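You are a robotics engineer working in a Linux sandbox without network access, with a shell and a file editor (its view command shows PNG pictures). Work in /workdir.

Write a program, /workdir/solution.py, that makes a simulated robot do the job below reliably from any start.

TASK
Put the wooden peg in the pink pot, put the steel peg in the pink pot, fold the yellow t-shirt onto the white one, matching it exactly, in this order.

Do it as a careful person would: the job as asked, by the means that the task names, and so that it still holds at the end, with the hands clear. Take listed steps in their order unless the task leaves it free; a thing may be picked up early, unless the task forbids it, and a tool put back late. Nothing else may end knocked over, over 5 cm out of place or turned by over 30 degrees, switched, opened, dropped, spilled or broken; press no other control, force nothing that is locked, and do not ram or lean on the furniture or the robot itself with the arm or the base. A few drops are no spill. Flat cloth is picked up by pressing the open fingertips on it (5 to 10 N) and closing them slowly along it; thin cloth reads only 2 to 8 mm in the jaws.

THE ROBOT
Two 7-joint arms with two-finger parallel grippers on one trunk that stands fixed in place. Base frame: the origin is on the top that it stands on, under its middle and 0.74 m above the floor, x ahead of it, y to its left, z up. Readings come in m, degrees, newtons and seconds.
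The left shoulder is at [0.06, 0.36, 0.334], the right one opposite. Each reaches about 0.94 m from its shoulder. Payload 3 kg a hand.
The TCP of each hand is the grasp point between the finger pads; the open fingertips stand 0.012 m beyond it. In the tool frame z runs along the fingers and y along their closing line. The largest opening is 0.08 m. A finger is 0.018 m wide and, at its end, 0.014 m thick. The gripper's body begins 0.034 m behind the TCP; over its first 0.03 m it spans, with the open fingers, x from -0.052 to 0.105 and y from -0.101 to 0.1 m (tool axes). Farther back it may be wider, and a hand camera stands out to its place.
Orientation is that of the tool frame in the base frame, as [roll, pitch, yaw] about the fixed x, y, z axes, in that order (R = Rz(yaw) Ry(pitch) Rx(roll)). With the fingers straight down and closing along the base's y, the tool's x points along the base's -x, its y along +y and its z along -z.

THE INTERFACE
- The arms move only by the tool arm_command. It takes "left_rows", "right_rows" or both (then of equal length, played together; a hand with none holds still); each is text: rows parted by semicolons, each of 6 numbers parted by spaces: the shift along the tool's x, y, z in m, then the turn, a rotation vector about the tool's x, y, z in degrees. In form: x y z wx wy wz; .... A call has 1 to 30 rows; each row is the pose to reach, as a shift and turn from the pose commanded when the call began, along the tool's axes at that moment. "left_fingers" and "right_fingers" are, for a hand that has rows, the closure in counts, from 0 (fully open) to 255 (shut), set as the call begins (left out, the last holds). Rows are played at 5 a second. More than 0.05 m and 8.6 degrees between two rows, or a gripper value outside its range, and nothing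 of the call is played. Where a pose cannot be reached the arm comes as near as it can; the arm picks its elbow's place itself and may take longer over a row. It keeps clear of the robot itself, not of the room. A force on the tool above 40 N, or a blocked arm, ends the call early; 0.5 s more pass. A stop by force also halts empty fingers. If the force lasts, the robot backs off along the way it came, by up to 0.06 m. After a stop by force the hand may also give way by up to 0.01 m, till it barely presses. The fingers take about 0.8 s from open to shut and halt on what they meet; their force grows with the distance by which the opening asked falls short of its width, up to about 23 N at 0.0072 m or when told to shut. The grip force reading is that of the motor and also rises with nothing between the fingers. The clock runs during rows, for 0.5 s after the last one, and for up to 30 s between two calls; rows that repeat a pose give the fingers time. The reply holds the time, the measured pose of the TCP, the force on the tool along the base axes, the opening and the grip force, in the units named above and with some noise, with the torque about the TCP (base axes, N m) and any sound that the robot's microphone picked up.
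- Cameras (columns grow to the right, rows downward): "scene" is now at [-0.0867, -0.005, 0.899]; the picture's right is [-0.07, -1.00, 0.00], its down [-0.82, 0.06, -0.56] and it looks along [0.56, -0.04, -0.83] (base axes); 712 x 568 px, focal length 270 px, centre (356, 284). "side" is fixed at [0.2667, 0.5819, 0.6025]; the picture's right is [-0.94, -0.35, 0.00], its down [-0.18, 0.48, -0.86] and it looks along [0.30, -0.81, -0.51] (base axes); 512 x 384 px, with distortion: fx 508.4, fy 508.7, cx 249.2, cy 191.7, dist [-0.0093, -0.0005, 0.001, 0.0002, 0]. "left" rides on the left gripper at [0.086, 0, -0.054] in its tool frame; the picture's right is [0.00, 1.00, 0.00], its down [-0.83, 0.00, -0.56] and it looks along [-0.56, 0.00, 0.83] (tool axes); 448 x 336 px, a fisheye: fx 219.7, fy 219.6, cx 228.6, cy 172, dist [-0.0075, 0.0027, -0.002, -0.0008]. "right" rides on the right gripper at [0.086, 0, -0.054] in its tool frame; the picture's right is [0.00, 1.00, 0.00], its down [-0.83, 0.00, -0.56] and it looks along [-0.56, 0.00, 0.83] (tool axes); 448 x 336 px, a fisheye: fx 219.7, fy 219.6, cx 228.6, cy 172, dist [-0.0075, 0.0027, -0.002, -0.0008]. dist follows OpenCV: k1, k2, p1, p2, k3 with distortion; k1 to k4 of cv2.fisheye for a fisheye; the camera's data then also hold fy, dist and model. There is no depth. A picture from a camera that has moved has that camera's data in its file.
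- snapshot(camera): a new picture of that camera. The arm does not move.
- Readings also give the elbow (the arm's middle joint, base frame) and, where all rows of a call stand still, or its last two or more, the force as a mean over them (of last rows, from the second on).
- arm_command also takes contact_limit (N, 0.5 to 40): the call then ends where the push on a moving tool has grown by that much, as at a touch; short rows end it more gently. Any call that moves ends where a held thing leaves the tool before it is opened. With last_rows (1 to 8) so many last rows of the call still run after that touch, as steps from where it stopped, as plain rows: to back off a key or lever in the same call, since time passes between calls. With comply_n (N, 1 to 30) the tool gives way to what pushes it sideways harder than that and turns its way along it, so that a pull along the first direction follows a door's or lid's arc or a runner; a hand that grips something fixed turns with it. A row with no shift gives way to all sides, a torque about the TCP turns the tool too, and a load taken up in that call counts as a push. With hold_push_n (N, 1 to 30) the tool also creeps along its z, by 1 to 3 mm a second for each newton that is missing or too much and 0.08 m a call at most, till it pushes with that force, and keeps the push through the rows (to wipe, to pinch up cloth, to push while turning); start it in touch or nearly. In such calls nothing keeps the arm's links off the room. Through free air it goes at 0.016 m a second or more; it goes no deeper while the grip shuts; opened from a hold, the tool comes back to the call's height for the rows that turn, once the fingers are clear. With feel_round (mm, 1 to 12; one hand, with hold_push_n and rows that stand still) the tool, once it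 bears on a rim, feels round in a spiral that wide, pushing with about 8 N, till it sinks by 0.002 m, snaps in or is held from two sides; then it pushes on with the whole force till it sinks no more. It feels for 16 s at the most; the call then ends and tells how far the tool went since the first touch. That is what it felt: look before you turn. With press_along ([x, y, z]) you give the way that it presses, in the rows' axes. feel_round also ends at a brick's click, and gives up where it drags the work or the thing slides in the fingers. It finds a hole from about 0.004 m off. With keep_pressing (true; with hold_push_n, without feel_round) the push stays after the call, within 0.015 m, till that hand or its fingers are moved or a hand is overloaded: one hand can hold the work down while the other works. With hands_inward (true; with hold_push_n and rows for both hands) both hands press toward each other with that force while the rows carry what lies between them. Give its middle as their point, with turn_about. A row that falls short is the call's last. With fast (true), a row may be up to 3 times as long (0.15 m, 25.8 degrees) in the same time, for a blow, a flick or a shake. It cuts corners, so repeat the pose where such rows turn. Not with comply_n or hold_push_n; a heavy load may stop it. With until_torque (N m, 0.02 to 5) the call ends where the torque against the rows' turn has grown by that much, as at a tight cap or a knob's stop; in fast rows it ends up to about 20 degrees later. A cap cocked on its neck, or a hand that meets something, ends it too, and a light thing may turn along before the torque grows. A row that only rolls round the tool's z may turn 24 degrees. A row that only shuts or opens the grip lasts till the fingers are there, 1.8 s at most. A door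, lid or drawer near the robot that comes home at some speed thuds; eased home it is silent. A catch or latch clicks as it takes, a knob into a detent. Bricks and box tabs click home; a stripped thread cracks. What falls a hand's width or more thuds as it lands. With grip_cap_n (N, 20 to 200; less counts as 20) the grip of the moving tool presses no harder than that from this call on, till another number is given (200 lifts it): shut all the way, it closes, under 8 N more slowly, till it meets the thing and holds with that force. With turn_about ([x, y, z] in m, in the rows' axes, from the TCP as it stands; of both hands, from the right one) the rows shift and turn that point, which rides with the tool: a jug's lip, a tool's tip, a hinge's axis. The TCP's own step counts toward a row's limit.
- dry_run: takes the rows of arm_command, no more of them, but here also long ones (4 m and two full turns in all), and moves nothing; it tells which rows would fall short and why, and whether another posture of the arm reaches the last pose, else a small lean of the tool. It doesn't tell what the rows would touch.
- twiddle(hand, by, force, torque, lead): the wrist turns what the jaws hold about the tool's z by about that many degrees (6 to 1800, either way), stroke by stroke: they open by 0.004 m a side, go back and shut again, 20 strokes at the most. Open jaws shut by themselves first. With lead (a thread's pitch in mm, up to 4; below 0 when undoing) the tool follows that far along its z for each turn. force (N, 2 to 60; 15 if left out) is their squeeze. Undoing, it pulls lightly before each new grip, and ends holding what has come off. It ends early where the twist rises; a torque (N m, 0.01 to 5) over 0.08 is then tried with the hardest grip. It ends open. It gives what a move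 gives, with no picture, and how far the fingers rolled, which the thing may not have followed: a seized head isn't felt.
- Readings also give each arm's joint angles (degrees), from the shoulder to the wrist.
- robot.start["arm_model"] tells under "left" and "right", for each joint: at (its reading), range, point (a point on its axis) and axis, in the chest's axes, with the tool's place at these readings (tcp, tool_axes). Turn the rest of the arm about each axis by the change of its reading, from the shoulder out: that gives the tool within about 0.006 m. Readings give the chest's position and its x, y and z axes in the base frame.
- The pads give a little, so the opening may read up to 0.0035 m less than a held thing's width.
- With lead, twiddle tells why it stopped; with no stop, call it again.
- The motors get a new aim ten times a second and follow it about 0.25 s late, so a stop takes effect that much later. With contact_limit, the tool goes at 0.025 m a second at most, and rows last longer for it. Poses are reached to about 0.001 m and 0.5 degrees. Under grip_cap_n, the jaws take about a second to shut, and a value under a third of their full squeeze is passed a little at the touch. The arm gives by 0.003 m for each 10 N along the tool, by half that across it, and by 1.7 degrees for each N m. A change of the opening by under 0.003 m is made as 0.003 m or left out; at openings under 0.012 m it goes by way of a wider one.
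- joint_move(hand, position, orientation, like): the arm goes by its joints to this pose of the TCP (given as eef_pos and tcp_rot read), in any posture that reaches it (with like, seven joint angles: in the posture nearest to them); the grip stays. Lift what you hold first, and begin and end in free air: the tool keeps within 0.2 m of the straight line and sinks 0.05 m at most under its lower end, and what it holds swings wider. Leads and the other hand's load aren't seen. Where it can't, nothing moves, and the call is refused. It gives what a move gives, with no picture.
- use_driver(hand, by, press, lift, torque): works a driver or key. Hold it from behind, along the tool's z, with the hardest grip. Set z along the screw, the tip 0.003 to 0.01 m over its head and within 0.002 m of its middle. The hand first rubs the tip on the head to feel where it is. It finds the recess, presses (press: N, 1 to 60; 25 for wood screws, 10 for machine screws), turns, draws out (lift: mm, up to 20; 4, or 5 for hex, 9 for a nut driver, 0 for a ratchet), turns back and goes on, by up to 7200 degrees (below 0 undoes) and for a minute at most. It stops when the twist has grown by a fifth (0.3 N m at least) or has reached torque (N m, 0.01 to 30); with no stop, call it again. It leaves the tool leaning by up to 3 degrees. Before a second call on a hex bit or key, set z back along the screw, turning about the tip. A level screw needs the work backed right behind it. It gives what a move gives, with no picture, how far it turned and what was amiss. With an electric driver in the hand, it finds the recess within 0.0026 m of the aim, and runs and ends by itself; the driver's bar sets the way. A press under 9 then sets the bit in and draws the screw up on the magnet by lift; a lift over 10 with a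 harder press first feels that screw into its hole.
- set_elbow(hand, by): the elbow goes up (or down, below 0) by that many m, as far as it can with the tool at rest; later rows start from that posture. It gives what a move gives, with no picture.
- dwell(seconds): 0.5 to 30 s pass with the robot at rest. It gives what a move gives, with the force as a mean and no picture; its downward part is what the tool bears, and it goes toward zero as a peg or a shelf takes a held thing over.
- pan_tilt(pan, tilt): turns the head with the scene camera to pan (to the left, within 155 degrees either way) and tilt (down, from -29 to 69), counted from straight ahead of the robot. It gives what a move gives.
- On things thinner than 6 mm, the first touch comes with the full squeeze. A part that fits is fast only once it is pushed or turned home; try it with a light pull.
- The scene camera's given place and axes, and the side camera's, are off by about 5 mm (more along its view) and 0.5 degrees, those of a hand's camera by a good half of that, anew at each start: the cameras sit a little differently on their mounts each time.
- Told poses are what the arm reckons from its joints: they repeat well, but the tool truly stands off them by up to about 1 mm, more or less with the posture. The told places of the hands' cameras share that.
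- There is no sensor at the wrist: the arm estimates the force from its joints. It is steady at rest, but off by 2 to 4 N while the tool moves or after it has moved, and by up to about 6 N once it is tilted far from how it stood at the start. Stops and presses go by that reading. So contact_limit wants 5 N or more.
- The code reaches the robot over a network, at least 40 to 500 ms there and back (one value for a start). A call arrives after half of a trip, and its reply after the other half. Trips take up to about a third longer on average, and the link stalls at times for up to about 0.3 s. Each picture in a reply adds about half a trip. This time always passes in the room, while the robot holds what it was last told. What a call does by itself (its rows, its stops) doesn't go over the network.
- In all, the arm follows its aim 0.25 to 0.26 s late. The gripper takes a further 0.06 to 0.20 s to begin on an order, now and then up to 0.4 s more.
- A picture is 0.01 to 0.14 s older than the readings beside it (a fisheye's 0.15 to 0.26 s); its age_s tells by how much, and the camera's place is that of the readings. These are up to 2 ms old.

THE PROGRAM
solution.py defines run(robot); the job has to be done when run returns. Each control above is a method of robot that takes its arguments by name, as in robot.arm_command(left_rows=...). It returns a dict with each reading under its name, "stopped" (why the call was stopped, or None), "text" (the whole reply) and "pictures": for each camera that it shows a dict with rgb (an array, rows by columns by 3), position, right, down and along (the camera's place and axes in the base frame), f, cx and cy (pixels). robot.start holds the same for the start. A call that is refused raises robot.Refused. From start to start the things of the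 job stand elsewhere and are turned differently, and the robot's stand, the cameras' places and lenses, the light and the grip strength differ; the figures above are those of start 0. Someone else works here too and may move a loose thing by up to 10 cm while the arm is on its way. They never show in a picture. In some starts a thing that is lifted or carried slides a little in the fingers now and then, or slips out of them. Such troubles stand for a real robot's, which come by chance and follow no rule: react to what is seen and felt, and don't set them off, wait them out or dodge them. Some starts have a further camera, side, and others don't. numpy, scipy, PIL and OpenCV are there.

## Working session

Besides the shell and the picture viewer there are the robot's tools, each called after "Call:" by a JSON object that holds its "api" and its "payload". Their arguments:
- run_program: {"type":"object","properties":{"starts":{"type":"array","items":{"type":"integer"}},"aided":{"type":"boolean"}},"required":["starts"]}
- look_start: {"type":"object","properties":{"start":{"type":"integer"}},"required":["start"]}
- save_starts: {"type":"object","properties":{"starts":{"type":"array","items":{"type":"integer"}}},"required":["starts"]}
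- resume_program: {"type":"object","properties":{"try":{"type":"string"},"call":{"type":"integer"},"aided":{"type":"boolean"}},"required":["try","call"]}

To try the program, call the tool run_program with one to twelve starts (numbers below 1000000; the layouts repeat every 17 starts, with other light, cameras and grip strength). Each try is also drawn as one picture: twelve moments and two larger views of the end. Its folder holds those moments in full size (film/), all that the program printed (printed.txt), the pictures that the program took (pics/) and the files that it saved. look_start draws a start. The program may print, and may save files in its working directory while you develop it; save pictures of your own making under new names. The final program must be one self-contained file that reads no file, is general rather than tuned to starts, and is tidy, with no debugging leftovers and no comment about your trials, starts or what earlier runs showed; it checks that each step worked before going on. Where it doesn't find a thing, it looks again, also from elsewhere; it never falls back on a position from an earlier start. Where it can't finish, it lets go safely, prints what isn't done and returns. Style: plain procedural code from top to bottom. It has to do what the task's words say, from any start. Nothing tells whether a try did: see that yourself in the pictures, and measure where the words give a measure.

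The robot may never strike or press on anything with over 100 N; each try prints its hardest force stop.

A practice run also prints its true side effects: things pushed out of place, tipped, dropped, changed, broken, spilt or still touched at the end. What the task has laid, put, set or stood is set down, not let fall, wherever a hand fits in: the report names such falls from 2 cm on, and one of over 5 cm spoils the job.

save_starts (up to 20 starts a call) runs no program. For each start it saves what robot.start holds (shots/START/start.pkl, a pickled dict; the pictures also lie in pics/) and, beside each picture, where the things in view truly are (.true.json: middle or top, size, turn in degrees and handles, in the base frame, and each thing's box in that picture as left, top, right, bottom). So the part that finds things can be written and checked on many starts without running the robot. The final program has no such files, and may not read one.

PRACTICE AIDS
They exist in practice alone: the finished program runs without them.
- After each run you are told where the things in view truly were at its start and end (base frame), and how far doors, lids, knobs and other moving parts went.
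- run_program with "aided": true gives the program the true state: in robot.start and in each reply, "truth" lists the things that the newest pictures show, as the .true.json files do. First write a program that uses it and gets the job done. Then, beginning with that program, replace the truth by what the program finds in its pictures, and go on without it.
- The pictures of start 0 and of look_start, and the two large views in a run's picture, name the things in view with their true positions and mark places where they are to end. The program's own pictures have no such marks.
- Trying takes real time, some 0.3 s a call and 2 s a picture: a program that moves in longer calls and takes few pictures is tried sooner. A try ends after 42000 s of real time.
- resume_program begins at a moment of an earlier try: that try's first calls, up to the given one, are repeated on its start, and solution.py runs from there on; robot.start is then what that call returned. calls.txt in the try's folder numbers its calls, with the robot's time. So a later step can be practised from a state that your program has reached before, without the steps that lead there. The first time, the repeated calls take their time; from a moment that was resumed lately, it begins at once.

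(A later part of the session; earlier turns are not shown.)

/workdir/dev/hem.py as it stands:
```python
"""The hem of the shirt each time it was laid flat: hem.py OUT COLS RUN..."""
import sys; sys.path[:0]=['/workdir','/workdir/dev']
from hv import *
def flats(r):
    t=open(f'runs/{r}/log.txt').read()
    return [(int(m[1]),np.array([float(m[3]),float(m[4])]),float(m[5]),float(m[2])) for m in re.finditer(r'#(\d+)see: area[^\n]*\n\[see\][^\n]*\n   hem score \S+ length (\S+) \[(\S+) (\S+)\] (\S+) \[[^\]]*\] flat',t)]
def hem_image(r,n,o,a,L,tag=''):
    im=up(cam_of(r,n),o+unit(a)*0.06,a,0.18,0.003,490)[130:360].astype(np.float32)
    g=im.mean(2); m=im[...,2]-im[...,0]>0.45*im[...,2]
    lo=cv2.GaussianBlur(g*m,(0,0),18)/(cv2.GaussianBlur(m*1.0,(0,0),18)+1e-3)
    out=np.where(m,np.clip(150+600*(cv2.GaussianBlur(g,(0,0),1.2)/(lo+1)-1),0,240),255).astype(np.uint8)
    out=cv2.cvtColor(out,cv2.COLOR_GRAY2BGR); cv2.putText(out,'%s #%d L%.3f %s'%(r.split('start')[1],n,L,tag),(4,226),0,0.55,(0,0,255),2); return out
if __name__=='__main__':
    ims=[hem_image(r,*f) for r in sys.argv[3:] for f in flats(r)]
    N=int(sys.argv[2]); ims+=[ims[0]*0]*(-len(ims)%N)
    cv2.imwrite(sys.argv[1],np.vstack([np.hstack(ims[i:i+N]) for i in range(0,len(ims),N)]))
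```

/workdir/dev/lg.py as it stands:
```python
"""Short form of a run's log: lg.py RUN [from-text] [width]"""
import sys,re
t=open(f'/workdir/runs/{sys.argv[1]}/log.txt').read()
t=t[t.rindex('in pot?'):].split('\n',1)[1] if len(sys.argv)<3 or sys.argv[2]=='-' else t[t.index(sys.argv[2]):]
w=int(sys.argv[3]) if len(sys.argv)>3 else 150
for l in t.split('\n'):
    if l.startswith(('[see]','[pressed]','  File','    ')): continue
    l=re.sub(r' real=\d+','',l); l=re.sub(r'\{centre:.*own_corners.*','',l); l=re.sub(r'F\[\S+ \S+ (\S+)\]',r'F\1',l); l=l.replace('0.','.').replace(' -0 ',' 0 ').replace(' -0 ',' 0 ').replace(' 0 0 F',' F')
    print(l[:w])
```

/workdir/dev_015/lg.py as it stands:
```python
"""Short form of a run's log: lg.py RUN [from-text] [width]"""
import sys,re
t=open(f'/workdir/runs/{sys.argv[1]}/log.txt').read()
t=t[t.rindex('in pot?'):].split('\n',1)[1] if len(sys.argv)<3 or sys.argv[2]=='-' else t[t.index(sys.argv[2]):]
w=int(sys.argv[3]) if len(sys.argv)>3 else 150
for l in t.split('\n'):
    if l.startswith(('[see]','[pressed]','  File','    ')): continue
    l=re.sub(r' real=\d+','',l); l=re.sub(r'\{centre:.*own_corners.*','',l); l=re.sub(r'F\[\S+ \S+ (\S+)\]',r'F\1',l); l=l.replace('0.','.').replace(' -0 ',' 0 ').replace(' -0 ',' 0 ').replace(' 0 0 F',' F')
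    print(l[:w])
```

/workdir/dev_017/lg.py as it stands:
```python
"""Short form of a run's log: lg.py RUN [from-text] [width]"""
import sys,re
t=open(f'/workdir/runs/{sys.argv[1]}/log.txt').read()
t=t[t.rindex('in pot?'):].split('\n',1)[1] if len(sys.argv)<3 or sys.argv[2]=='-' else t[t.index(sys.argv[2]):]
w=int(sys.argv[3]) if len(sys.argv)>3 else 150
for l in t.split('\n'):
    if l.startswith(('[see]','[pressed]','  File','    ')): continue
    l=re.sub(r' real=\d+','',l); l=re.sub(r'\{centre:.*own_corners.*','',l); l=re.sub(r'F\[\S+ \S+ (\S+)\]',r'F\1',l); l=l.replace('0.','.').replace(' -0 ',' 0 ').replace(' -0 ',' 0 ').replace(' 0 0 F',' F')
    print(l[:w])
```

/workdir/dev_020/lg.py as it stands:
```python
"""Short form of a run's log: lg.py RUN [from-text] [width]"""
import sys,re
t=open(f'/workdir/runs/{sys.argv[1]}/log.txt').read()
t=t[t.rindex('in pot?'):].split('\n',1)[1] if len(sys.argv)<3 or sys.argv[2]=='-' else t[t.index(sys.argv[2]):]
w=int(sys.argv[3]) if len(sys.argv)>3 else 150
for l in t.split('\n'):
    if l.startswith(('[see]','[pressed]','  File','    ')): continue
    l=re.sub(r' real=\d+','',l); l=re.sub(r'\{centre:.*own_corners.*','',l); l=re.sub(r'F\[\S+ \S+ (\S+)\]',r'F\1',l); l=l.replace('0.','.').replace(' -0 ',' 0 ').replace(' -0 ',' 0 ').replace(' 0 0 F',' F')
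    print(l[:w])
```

Call:
{"api": "run_program", "payload": {"starts": [221,222,223,226,230,233,224,225,227,232,235,229], "aided": true}}

```text
start 221: the program ran to its end; ended at 253 s after 120 calls; force stops 3, the hardest at 64 N; side effects: none; picture: runs/023_start221/film.png
truly, at the start (base frame, m): wooden peg middle [0.642, -0.232, 0.008], turned 88.0 degrees; pink pot middle [0.456, -0.303, 0.025], turned -18.0 degrees; steel peg middle [0.62, -0.354, 0.008], turned 94.0 degrees; yellow t-shirt middle [0.523, 0.079, 0.032], its own corners (two of the hem, then the upper outer ends) [[0.444, 0.075, 0.001], [0.516, 0.083, 0.001], [0.572, -0.019, 0.001], [0.468, 0.156, 0.001]], the middle of its top edge [0.607, 0.057, 0.005], 20% lying open
truly, at the end (base frame, m): wooden peg middle [0.642, -0.232, 0.008], turned 88.0 degrees; pink pot middle [0.456, -0.303, 0.025], turned -18.0 degrees; steel peg middle [0.62, -0.354, 0.008], turned 94.0 degrees; yellow t-shirt middle [0.457, 0.046, 0.005], its own corners (two of the hem, then the upper outer ends) [[0.337, -0.199, 0.008], [0.185, 0.081, 0.009], [0.46, 0.239, 0.007], [0.634, -0.101, 0.001]], the middle of its top edge [0.637, 0.134, 0.003], 94% lying open

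start 222: the program ran to its end; ended at 264 s after 125 calls; force stops 4, the hardest at 63 N; side effects: none; picture: runs/023_start222/film.png
truly, at the start (base frame, m): wooden peg middle [0.646, -0.149, 0.008], turned -71.0 degrees; pink pot middle [0.513, -0.149, 0.025], turned -68.0 degrees; steel peg middle [0.614, -0.293, 0.008], turned 85.0 degrees; yellow t-shirt middle [0.523, 0.179, 0.032], its own corners (two of the hem, then the upper outer ends) [[0.444, 0.175, 0.001], [0.516, 0.183, 0.001], [0.572, 0.081, 0.001], [0.468, 0.256, 0.001]], the middle of its top edge [0.607, 0.157, 0.005], 20% lying open
truly, at the end (base frame, m): wooden peg middle [0.646, -0.149, 0.008], turned -71.0 degrees; pink pot middle [0.513, -0.149, 0.025], turned -68.0 degrees; steel peg middle [0.614, -0.293, 0.008], turned 85.0 degrees; yellow t-shirt middle [0.43, 0.069, 0.005], its own corners (two of the hem, then the upper outer ends) [[0.351, -0.196, 0.005], [0.158, 0.045, 0.015], [0.382, 0.256, 0.008], [0.6, 0.006, 0.001]], the middle of its top edge [0.578, 0.189, 0.002], 92% lying open

start 223: the program ran to its end; ended at 282 s after 131 calls; force stops 4, the hardest at 62 N; side effects: none; picture: runs/023_start223/film.png
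truly, at the start (base frame, m): wooden peg middle [0.631, -0.171, 0.008], turned -175.0 degrees; pink pot middle [0.473, -0.267, 0.025], turned 109.0 degrees; steel peg middle [0.615, -0.311, 0.008], turned -99.0 degrees; yellow t-shirt middle [0.523, 0.179, 0.032], its own corners (two of the hem, then the upper outer ends) [[0.444, 0.175, 0.001], [0.516, 0.183, 0.001], [0.572, 0.081, 0.001], [0.468, 0.256, 0.001]], the middle of its top edge [0.607, 0.157, 0.005], 20% lying open
truly, at the end (base frame, m): wooden peg middle [0.631, -0.171, 0.008], turned -175.0 degrees; pink pot middle [0.473, -0.267, 0.025], turned 109.0 degrees; steel peg middle [0.615, -0.311, 0.008], turned -99.0 degrees; yellow t-shirt middle [0.466, 0.029, 0.005], its own corners (two of the hem, then the upper outer ends) [[0.321, -0.19, 0.023], [0.2, 0.092, 0.007], [0.478, 0.214, 0.007], [0.646, -0.063, 0.015]], the middle of its top edge [0.656, 0.102, 0.007], 92% lying open

start 226: the program ran to its end; ended at 245 s after 117 calls; force stops 1, the hardest at 52 N; side effects: none; picture: runs/023_start226/film.png
truly, at the start (base frame, m): wooden peg middle [0.612, -0.142, 0.008], turned 103.0 degrees; pink pot middle [0.467, -0.243, 0.025], turned -39.0 degrees; steel peg middle [0.609, -0.268, 0.008], turned 94.0 degrees; yellow t-shirt middle [0.523, 0.179, 0.032], its own corners (two of the hem, then the upper outer ends) [[0.444, 0.175, 0.001], [0.516, 0.183, 0.001], [0.572, 0.081, 0.001], [0.468, 0.256, 0.001]], the middle of its top edge [0.607, 0.157, 0.005], 20% lying open
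truly, at the end (base frame, m): wooden peg middle [0.612, -0.142, 0.008], turned 103.0 degrees; pink pot middle [0.467, -0.243, 0.025], turned -39.0 degrees; steel peg middle [0.609, -0.268, 0.008], turned 94.0 degrees; yellow t-shirt middle [0.455, 0.046, 0.004], its own corners (two of the hem, then the upper outer ends) [[0.318, -0.191, 0.011], [0.188, 0.09, 0.015], [0.475, 0.234, 0.007], [0.608, -0.061, 0.008]], the middle of its top edge [0.637, 0.128, 0.002], 94% lying open

start 230: the program ran to its end; ended at 293 s after 117 calls; force stops 3, the hardest at 67 N; side effects: none; picture: runs/023_start230/film.png
truly, at the start (base frame, m): wooden peg middle [0.645, -0.162, 0.008], turned 172.0 degrees; pink pot middle [0.471, -0.222, 0.025], turned 69.0 degrees; steel peg middle [0.631, -0.299, 0.008], turned -157.0 degrees; yellow t-shirt middle [0.523, 0.179, 0.032], its own corners (two of the hem, then the upper outer ends) [[0.444, 0.175, 0.001], [0.516, 0.183, 0.001], [0.572, 0.081, 0.001], [0.468, 0.256, 0.001]], the middle of its top edge [0.607, 0.157, 0.005], 20% lying open
truly, at the end (base frame, m): wooden peg middle [0.645, -0.162, 0.008], turned 172.0 degrees; pink pot middle [0.471, -0.222, 0.025], turned 69.0 degrees; steel peg middle [0.631, -0.299, 0.008], turned -157.0 degrees; yellow t-shirt middle [0.459, 0.028, 0.005], its own corners (two of the hem, then the upper outer ends) [[0.316, -0.204, 0.009], [0.197, 0.076, 0.008], [0.48, 0.206, 0.007], [0.609, -0.074, 0.009]], the middle of its top edge [0.639, 0.11, 0.01], 94% lying open

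start 233: the program ran to its end; ended at 245 s after 107 calls; force stops 5, the hardest at 69 N; side effects: none; picture: runs/023_start233/film.png
truly, at the start (base frame, m): wooden peg middle [0.608, -0.166, 0.008], turned 148.0 degrees; pink pot middle [0.485, -0.224, 0.025], turned 111.0 degrees; steel peg middle [0.617, -0.29, 0.008], turned 46.0 degrees; yellow t-shirt middle [0.523, 0.179, 0.032], its own corners (two of the hem, then the upper outer ends) [[0.444, 0.175, 0.001], [0.516, 0.183, 0.001], [0.572, 0.081, 0.001], [0.468, 0.256, 0.001]], the middle of its top edge [0.607, 0.157, 0.005], 20% lying open; folded white t-shirt middle [0.549, 0.545, 0.031], turned 91.0 degrees
truly, at the end (base frame, m): wooden peg middle [0.608, -0.167, 0.008], turned 150.0 degrees; pink pot middle [0.485, -0.224, 0.025], turned 111.0 degrees; steel peg middle [0.617, -0.29, 0.008], turned 46.0 degrees; yellow t-shirt middle [0.446, 0.032, 0.004], its own corners (two of the hem, then the upper outer ends) [[0.329, -0.217, 0.012], [0.175, 0.049, 0.012], [0.439, 0.222, 0.007], [0.605, -0.068, 0.008]], the middle of its top edge [0.62, 0.135, 0.004], 96% lying open

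start 224: the program ran to its end; ended at 234 s after 99 calls; force stops 4, the hardest at 66 N; side effects: none; picture: runs/023_start224/film.png
truly, at the start (base frame, m): wooden peg middle [0.613, -0.123, 0.008], turned -54.0 degrees; pink pot middle [0.47, -0.215, 0.025], turned -54.0 degrees; steel peg middle [0.607, -0.271, 0.008], turned 59.0 degrees; yellow t-shirt middle [0.517, 0.161, 0.032], its own corners (two of the hem, then the upper outer ends) [[0.596, 0.165, 0.001], [0.524, 0.157, 0.001], [0.468, 0.259, 0.001], [0.572, 0.084, 0.001]], the middle of its top edge [0.433, 0.183, 0.005], 20% lying open
truly, at the end (base frame, m): wooden peg middle [0.585, -0.153, 0.008], turned 4.0 degrees; pink pot middle [0.47, -0.215, 0.025], turned -54.0 degrees; steel peg middle [0.607, -0.271, 0.008], turned 59.0 degrees; yellow t-shirt middle [0.453, 0.037, 0.004], its own corners (two of the hem, then the upper outer ends) [[0.332, -0.215, 0.002], [0.185, 0.062, 0.019], [0.436, 0.236, 0.009], [0.618, -0.065, 0.008]], the middle of its top edge [0.625, 0.135, 0.002], 95% lying open

start 225: the program ran to its end; ended at 234 s after 104 calls; force stops 3, the hardest at 65 N; side effects: none; picture: runs/023_start225/film.png
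truly, at the start (base frame, m): wooden peg middle [0.647, -0.185, 0.008], turned 149.0 degrees; pink pot middle [0.515, -0.225, 0.025], turned 39.0 degrees; steel peg middle [0.645, -0.278, 0.008], turned 98.0 degrees; yellow t-shirt middle [0.517, 0.161, 0.032], its own corners (two of the hem, then the upper outer ends) [[0.596, 0.165, 0.001], [0.524, 0.157, 0.001], [0.468, 0.259, 0.001], [0.572, 0.084, 0.001]], the middle of its top edge [0.433, 0.183, 0.005], 20% lying open
truly, at the end (base frame, m): wooden peg middle [0.647, -0.185, 0.008], turned 149.0 degrees; pink pot middle [0.515, -0.225, 0.025], turned 39.0 degrees; steel peg middle [0.645, -0.278, 0.008], turned 98.0 degrees; yellow t-shirt middle [0.464, 0.04, 0.006], its own corners (two of the hem, then the upper outer ends) [[0.363, -0.202, 0.011], [0.194, 0.039, 0.014], [0.438, 0.229, 0.009], [0.629, -0.037, 0.007]], the middle of its top edge [0.609, 0.147, 0.002], 90% lying open

start 227: the program ran to its end; ended at 224 s after 91 calls; force stops 0; side effects: none; picture: runs/023_start227/film.png
truly, at the start (base frame, m): wooden peg middle [0.652, -0.125, 0.008], turned -101.0 degrees; pink pot middle [0.491, -0.21, 0.025], turned 76.0 degrees; steel peg middle [0.623, -0.309, 0.008], turned 17.0 degrees; yellow t-shirt middle [0.517, 0.161, 0.032], its own corners (two of the hem, then the upper outer ends) [[0.596, 0.165, 0.001], [0.524, 0.157, 0.001], [0.468, 0.259, 0.001], [0.572, 0.084, 0.001]], the middle of its top edge [0.433, 0.183, 0.005], 20% lying open
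truly, at the end (base frame, m): wooden peg middle [0.652, -0.125, 0.008], turned -101.0 degrees; pink pot middle [0.491, -0.21, 0.025], turned 76.0 degrees; steel peg middle [0.623, -0.309, 0.008], turned 17.0 degrees; yellow t-shirt middle [0.447, 0.031, 0.004], its own corners (two of the hem, then the upper outer ends) [[0.336, -0.22, 0.01], [0.174, 0.053, 0.01], [0.438, 0.224, 0.008], [0.609, -0.061, 0.007]], the middle of its top edge [0.62, 0.134, 0.002], 96% lying open

start 232: the program ran to its end; ended at 215 s after 96 calls; force stops 3, the hardest at 56 N; side effects: none; picture: runs/023_start232/film.png
truly, at the start (base frame, m): wooden peg middle [0.649, -0.147, 0.008], turned -18.0 degrees; pink pot middle [0.518, -0.185, 0.025], turned 100.0 degrees; steel peg middle [0.617, -0.302, 0.008], turned -3.0 degrees; yellow t-shirt middle [0.517, 0.161, 0.032], its own corners (two of the hem, then the upper outer ends) [[0.596, 0.165, 0.001], [0.524, 0.157, 0.001], [0.468, 0.259, 0.001], [0.572, 0.084, 0.001]], the middle of its top edge [0.433, 0.183, 0.005], 20% lying open
truly, at the end (base frame, m): wooden peg middle [0.649, -0.147, 0.008], turned -18.0 degrees; pink pot middle [0.518, -0.185, 0.025], turned 100.0 degrees; steel peg middle [0.617, -0.302, 0.008], turned -3.0 degrees; yellow t-shirt middle [0.451, 0.046, 0.006], its own corners (two of the hem, then the upper outer ends) [[0.351, -0.205, 0.005], [0.196, 0.042, 0.021], [0.44, 0.231, 0.008], [0.604, -0.026, 0.011]], the middle of its top edge [0.591, 0.148, 0.002], 88% lying open

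start 235: the program ran to its end; ended at 255 s after 102 calls; force stops 5, the hardest at 63 N; side effects: none; picture: runs/023_start235/film.png
truly, at the start (base frame, m): wooden peg middle [0.645, -0.158, 0.008], turned -138.0 degrees; pink pot middle [0.521, -0.227, 0.025], turned -119.0 degrees; steel peg middle [0.647, -0.284, 0.008], turned 120.0 degrees; yellow t-shirt middle [0.517, 0.161, 0.032], its own corners (two of the hem, then the upper outer ends) [[0.596, 0.165, 0.001], [0.524, 0.157, 0.001], [0.468, 0.259, 0.001], [0.572, 0.084, 0.001]], the middle of its top edge [0.433, 0.183, 0.005], 20% lying open; folded white t-shirt middle [0.552, 0.493, 0.031], turned 95.0 degrees; folded blue t-shirt middle [0.551, 0.487, 0.01], turned 93.0 degrees
truly, at the end (base frame, m): wooden peg middle [0.645, -0.158, 0.008], turned -138.0 degrees; pink pot middle [0.521, -0.227, 0.025], turned -119.0 degrees; steel peg middle [0.647, -0.284, 0.008], turned 120.0 degrees; yellow t-shirt middle [0.455, 0.051, 0.005], its own corners (two of the hem, then the upper outer ends) [[0.36, -0.205, 0.008], [0.184, 0.048, 0.012], [0.438, 0.241, 0.007], [0.625, -0.029, 0.008]], the middle of its top edge [0.617, 0.161, 0.002], 94% lying open

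start 229: the program ran to its end; ended at 242 s after 91 calls; force stops 1, the hardest at 78 N; side effects: none; picture: runs/023_start229/film.png
truly, at the start (base frame, m): wooden peg middle [0.616, -0.16, 0.008], turned 155.0 degrees; pink pot middle [0.473, -0.251, 0.025], turned -40.0 degrees; steel peg middle [0.654, -0.275, 0.008], turned 90.0 degrees; yellow t-shirt middle [0.517, 0.161, 0.032], its own corners (two of the hem, then the upper outer ends) [[0.596, 0.165, 0.001], [0.524, 0.157, 0.001], [0.468, 0.259, 0.001], [0.572, 0.084, 0.001]], the middle of its top edge [0.433, 0.183, 0.005], 20% lying open
truly, at the end (base frame, m): wooden peg middle [0.616, -0.16, 0.008], turned 155.0 degrees; pink pot middle [0.473, -0.251, 0.025], turned -40.0 degrees; steel peg middle [0.654, -0.275, 0.008], turned 90.0 degrees; yellow t-shirt middle [0.444, 0.048, 0.005], its own corners (two of the hem, then the upper outer ends) [[0.319, -0.193, 0.011], [0.179, 0.072, 0.006], [0.448, 0.221, 0.007], [0.6, -0.05, 0.008]], the middle of its top edge [0.618, 0.145, 0.002], 93% lying open
```

```bash
cd /workdir; grep -h KIN runs/023_*/log.txt; grep -h "force on the tool" runs/023_*/log.txt | sed -E 's/.*(stopped in row [0-9]+ \([a-z]+ hand\)).* at ([0-9]+) N.*/\1 \2/' | uniq | tr '\n' ';'; echo; python3 dev/lg.py 023_start233 "#3" 170 | head -70
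```

```text
KIN 144 ok ok ok ok | ok ok ok ok | ok ok ok ok |
KIN 215 ok ok ok ok | ok l5m l5m l4m | ok l4m r18? r17? |
KIN 149 ok ok ok ok | ok ok ok ok | l5m l5m ok l4m |
KIN 216 ok ok ok ok | l5m l5m r17m r16m | ok ok l4m l4m |
KIN 153 ok ok l18m l16m | l5m l5m l5m r19? | l5m ok ok r17m |
KIN 218 r17? r17? r16m r17? | ok r17? r17m r17? | ok l4m r18? r17m |
KIN 208 ok ok ok ok | l5m ok ok r19? | ok l4m r19? r19? |
KIN 209 ok ok ok ok | ok ok ok ok | ok ok ok ok |
KIN 154 ok ok r16? r16? | r16? r16? r16? r16? | r17? r16? r16? r16? |
KIN 220 ok ok ok ok | l5m ok l4m r16m | ok r17? r17? r17? |
KIN 210 ok ok ok ok | l5m l5m l5m l5m | ok ok r5? l4m |
KIN 214 ok ok ok ok | r17? r17? r17? r17? | r17? r17? r17? r17? |
KIN 156 ok ok l17m ok | l5m l5m l5m r14m | ok ok r16m r16m |
KIN 211 ok l16m r16m r16m | ok r17m r17m r16m | ok l4m r18? r17m |
KIN 206 ok ok ok ok | ok ok ok ok | ok ok l5m l5m |
KIN 213 ok l19m r16m r16m | l5m l5m l5m r16m | ok ok l4m r17m |
stopped in row 8 (left hand) 64;stopped in row 1 (left hand) 61;stopped in row 1 (left hand) 48;stopped in row 3 (left hand) 63;stopped in row 1 (left hand) 46;stopped in row 4 (left hand) 51;stopped in row 1 (left hand) 46;stopped in row 3 (left hand) 55;stopped in row 8 (left hand) 62;stopped in row 1 (left hand) 52;stopped in row 2 (left hand) 56;stopped in row 3 (left hand) 56;stopped in row 8 (left hand) 66;stopped in row 1 (left hand) 65;stopped in row 4 (right hand) 57;stopped in row 4 (right hand) 65;stopped in row 2 (right hand) 49;stopped in row 4 (right hand) 53;stopped in row 2 (left hand) 52;stopped in row 8 (left hand) 78;stopped in row 3 (left hand) 52;stopped in row 4 (right hand) 53;stopped in row 4 (left hand) 67;stopped in row 4 (left hand) 51;stopped in row 8 (left hand) 56;stopped in row 4 (right hand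) 51;stopped in row 2 (left hand) 59;stopped in row 3 (left hand) 54;stopped in row 4 (right hand) 58;stopped in row 4 (right hand) 69;stopped in row 1 (left hand) 56;stopped in row 4 (right hand) 49;stopped in row 1 (left hand) 48;stopped in row 4 (left hand) 62;stopped in row 2 (right hand) 48;stopped in row 3 (left hand) 63;
#3see: area .0279 print .0000 
   hem score .684 length .150 [.492 .123] 66 [420 253 68] None
   place [.630 .150] -5 cost .0052
[shut] t=27.7 | l .465 .258 .015 -61 F17.9 w.0042 | r .561 .088 .016 119 F6.8 w.0029
[carried] t=33.7 | l .646 .353 .032 -95 0 -1 F-1.3 w.0042 | r .613 -.053 .036 85 F.4 w.0029
#4see: area .0845 print .0000 
   hem score .982 length .270 [.396 .207] -10 [14 254 74] spread
   place [.270 -.070] 30 cost .0084
   unwind left [32 -20 -32 163 -18 36 -80] [4 -18 -.900 164 -.500 34 -92]
[shut] t=5.4 | l .421 .332 .014 -96 F5.1 w.0019 | r .390 .063 .015 83 F8.0 w.0017
[carried] t=54.3 | l .431 .193 .500 -60 F-1.2 w.0017 | r .577 -.063 .500 120 F-1.3 w.0017
[shaken] t=58.2 | l .431 .192 .500 -60 F-1.1 w.0017 | r .577 -.063 .500 120 F-1.0 w.0017
[carried] t=6.0 | l .561 .268 .480 -60 0 10 F-.8 w.0017 | r .706 .013 .480 120 0 -26 F-1.3 w.0017
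#5   print pixels 0
   place [.440 .000] 90 cost .0052
[carried] t=66.9 | l .587 -.000 .024 -179 F-.3 w.0017 | r .293 -.001 .024 0 F-.5 w.0017
#6see: area .1113 print .0000 
   hem score .992 length .360 [.414 -.019] 85 [7 123 30] aside
   place [.270 -.070] 30 cost .0084
[shut] t=83.4 | l .280 .011 .015 -9 F2.8 w.0027 | r .547 -.027 .015 171 F6.0 w.0034
[carried] t=86.7 | l .430 .193 .500 -60 F-.5 w.0027 | r .577 -.063 .500 120 F-1.0 w.0032
[shaken] t=9.5 | l .430 .192 .500 -60 F-.7 w.0027 | r .577 -.063 .501 120 F-.7 w.0032
[carried] t=92.4 | l .560 .268 .480 -60 0 10 F-2.2 w.0027 | r .707 .012 .481 120 0 -26 F-2.0 w.0032
WAY 5 cycle 0 .0027 .0032 .297
[carried] t=96.2 | l .200 .060 .025 -60 -4 1 F-.4 w.0027 | r .347 -.196 .025 120 0 4 F1.1 w.0032
#7see: area .1358 print .0000 
   hem score .997 length .425 [.259 -.084] 31 [.440 3 16] flat
   place [.270 -.070] 30 cost .0084
   resync left [-.009 -.008 .0030 .250 .300 .700] stopped in row 2 (left hand): the force on the tool passed its limit at 59 N (the readings are from after the stop); the
   resync right [-.007 -.005 .005 -.150 .100 -.700] stopped in row 2 (left hand): the force on the tool passed its limit at 59 N (the readings are from after the stop); t
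[shut] t=112.0 | l .193 .033 .015 -58 0 1 F1.6 w.0023 | r .338 -.198 .016 121 0 -1 F2.6 w.0025
[carried] t=115.5 | l .435 .188 .500 -60 F-.6 w.0023 | r .576 -.057 .499 120 F-.1 w.0025
[shaken] t=118.7 | l .435 .189 .499 -60 F-.8 w.0023 | r .575 -.058 .498 120 F-1.2 w.0025
[carried] t=12.4 | l .565 .264 .479 -60 0 10 F-1.1 w.0023 | r .705 .018 .478 120 0 -26 F-1.3 w.0025
WAY 0 cycle 1 .0023 .0025 .302
[carried] t=124.1 | l .199 .054 .025 -60 -2 0 F-.7 w.0023 | r .341 -.193 .025 120 0 5 F.0 w.0023
#8see: area .1371 print .0000 
   hem score .999 length .423 [.259 -.077] 31 [.000 1.560 17] flat
   place [.270 -.070] 30 cost .0084
   resync left [-.005 -.0040 .0040 .182 -.100 .100] stopped in row 3 (left hand): the force on the tool passed its limit at 54 N (the readings are from after the stop); t
   resync right [-.005 -.0020 .0010 .182 .100 -.200] stopped in row 3 (left hand): the force on the tool passed its limit at 54 N (the readings are from after the stop); 
[shut] t=139.9 | l .197 .044 .015 -59 F4.2 w.0023 | r .339 -.192 .015 121 F.6 w.0027
[carried] t=143.8 | l .431 .194 .499 -60 F-1.3 w.0023 | r .577 -.064 .500 120 F-1.3 w.0027
[shaken] t=147.0 | l .430 .193 .499 -60 F-1.0 w.0023 | r .577 -.063 .499 120 F-.6 w.0027
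[carried] t=149.5 | l .560 .268 .479 -60 0 10 F-1.1 w.0021 | r .706 .011 .480 120 0 -26 F-1.5 w.0025
WAY 1 cycle 2 .0021 .0025 .305
[carried] t=153.8 | l .196 .058 .024 -60 -3 0 F-.5 w.0023 | r .343 -.198 .025 120 0 5 F.1 w.0025
#9see: area .1387 print .0000 
   hem score .998 length .427 [.248 -.071] 29 [.000 .880 13] flat
   place [.270 -.070] 30 cost .0084
   unwind right [.700 -26 35 164 19 49 -102] [34 -22 -1.700 165 -.700 46 -87]
   resync left [-.0020 -.000 .0010 .039 .100 -.200] stopped in row 4 (right hand): the force on the tool passed its limit at 58 N (the readings are from after the stop); 
   resync right [.0020 .0010 .0040 .239 -.100 -.800] stopped in row 4 (right hand): the force on the tool passed its limit at 58 N (the readings are from after the stop);
[shut] t=171.9 | l .193 .054 .015 -60 F.6 w.0025 | r .335 -.188 .015 120 0 -1 F2.6 w.0025
[carried] t=175.2 | l .433 .190 .499 -60 F-.4 w.0025 | r .575 -.058 .498 120 F-2.0 w.0025
[shaken] t=178.4 | l .432 .189 .500 -60 F-.1 w.0025 | r .575 -.058 .499 120 F-1.1 w.0025
[carried] t=181.0 | l .563 .264 .479 -60 0 10 F-.4 w.0025 | r .705 .017 .479 120 0 -26 F-1.5 w.0025
WAY 2 cycle 3 .0025 .0025 .308
[carried] t=184.8 | l .202 .055 .026 -60 -2 0 F-.3 w.0025 | r .344 -.191 .025 120 0 4 F.0 w.0025
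#10see: area .1398 print .0000 
   hem score .994 length .424 [.255 -.076] 30 [.000 .280 14] flat
   place [.270 -.070] 30 cost .0084
   resync left [.000 -.0020 .005 .198 .700 .000] stopped in row 4 (right hand): the force on the tool passed its limit at 69 N (the readings are from after the stop); the
   resync right [.0010 .0010 .0040 -.0020 .300 -.400] stopped in row 4 (right hand): the force on the tool passed its limit at 69 N (the readings are from after the stop)
[shut] t=199.8 | l .195 .045 .016 -59 1 0 F2.1 w.0025 | r .338 -.192 .015 121 0 -1 F3.8 w.0021
[carried] t=203.2 | l .434 .188 .499 -60 F-1.5 w.0025 | r .574 -.058 .500 120 F-1.2 w.0021
[shaken] t=206.3 | l .434 .187 .498 -60 F-.9 w.0025 | r .574 -.058 .500 120 F-.9 w.0021
[carried] t=208.3 | l .565 .263 .478 -60 0 10 F-1.8 w.0025 | r .703 .018 .480 120 0 -26 F-1.9 w.0021
WAY 3 cycle 4 .0025 .0021 .306
[carried] t=212.0 | l .199 .053 .024 -60 -2 0 F-1.3 w.0025 | r .341 -.193 .024 120 0 5 F1.2 w.0019
```

```bash
cd /workdir; cat > dev/hem2.py <<'EOF'
import sys; sys.path[:0]=['/workdir','/workdir/dev']
from hem import *
runs=sorted(d.split('/')[1] for d in glob.glob('runs/%s_*'%sys.argv[2])); N=int(sys.argv[3])
rows=[]
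for r in runs:
    t=open(f'runs/{r}/log.txt').read()
    ways=re.findall(r'WAY (\d+) cycle (\d+) (\S+) (\S+)',t); row=[np.zeros((230,490,3),np.uint8)]*N
    for f,w in zip(flats(r),ways):
        row[int(w[0]) if len(sys.argv)<5 else int(w[1])]=hem_image(r,*f,'v%s c%s w%s %s'%(w[0],w[1],w[2][4:],w[3][4:]))
    rows.append(np.hstack(row))
im=np.vstack(rows); cv2.imwrite(sys.argv[1],cv2.resize(im,None,fx=1980/im.shape[1],fy=1980/im.shape[1],interpolation=cv2.INTER_AREA))
EOF
python3 dev/hem2.py v/m.png 023 6
```

```text
(no output)
```

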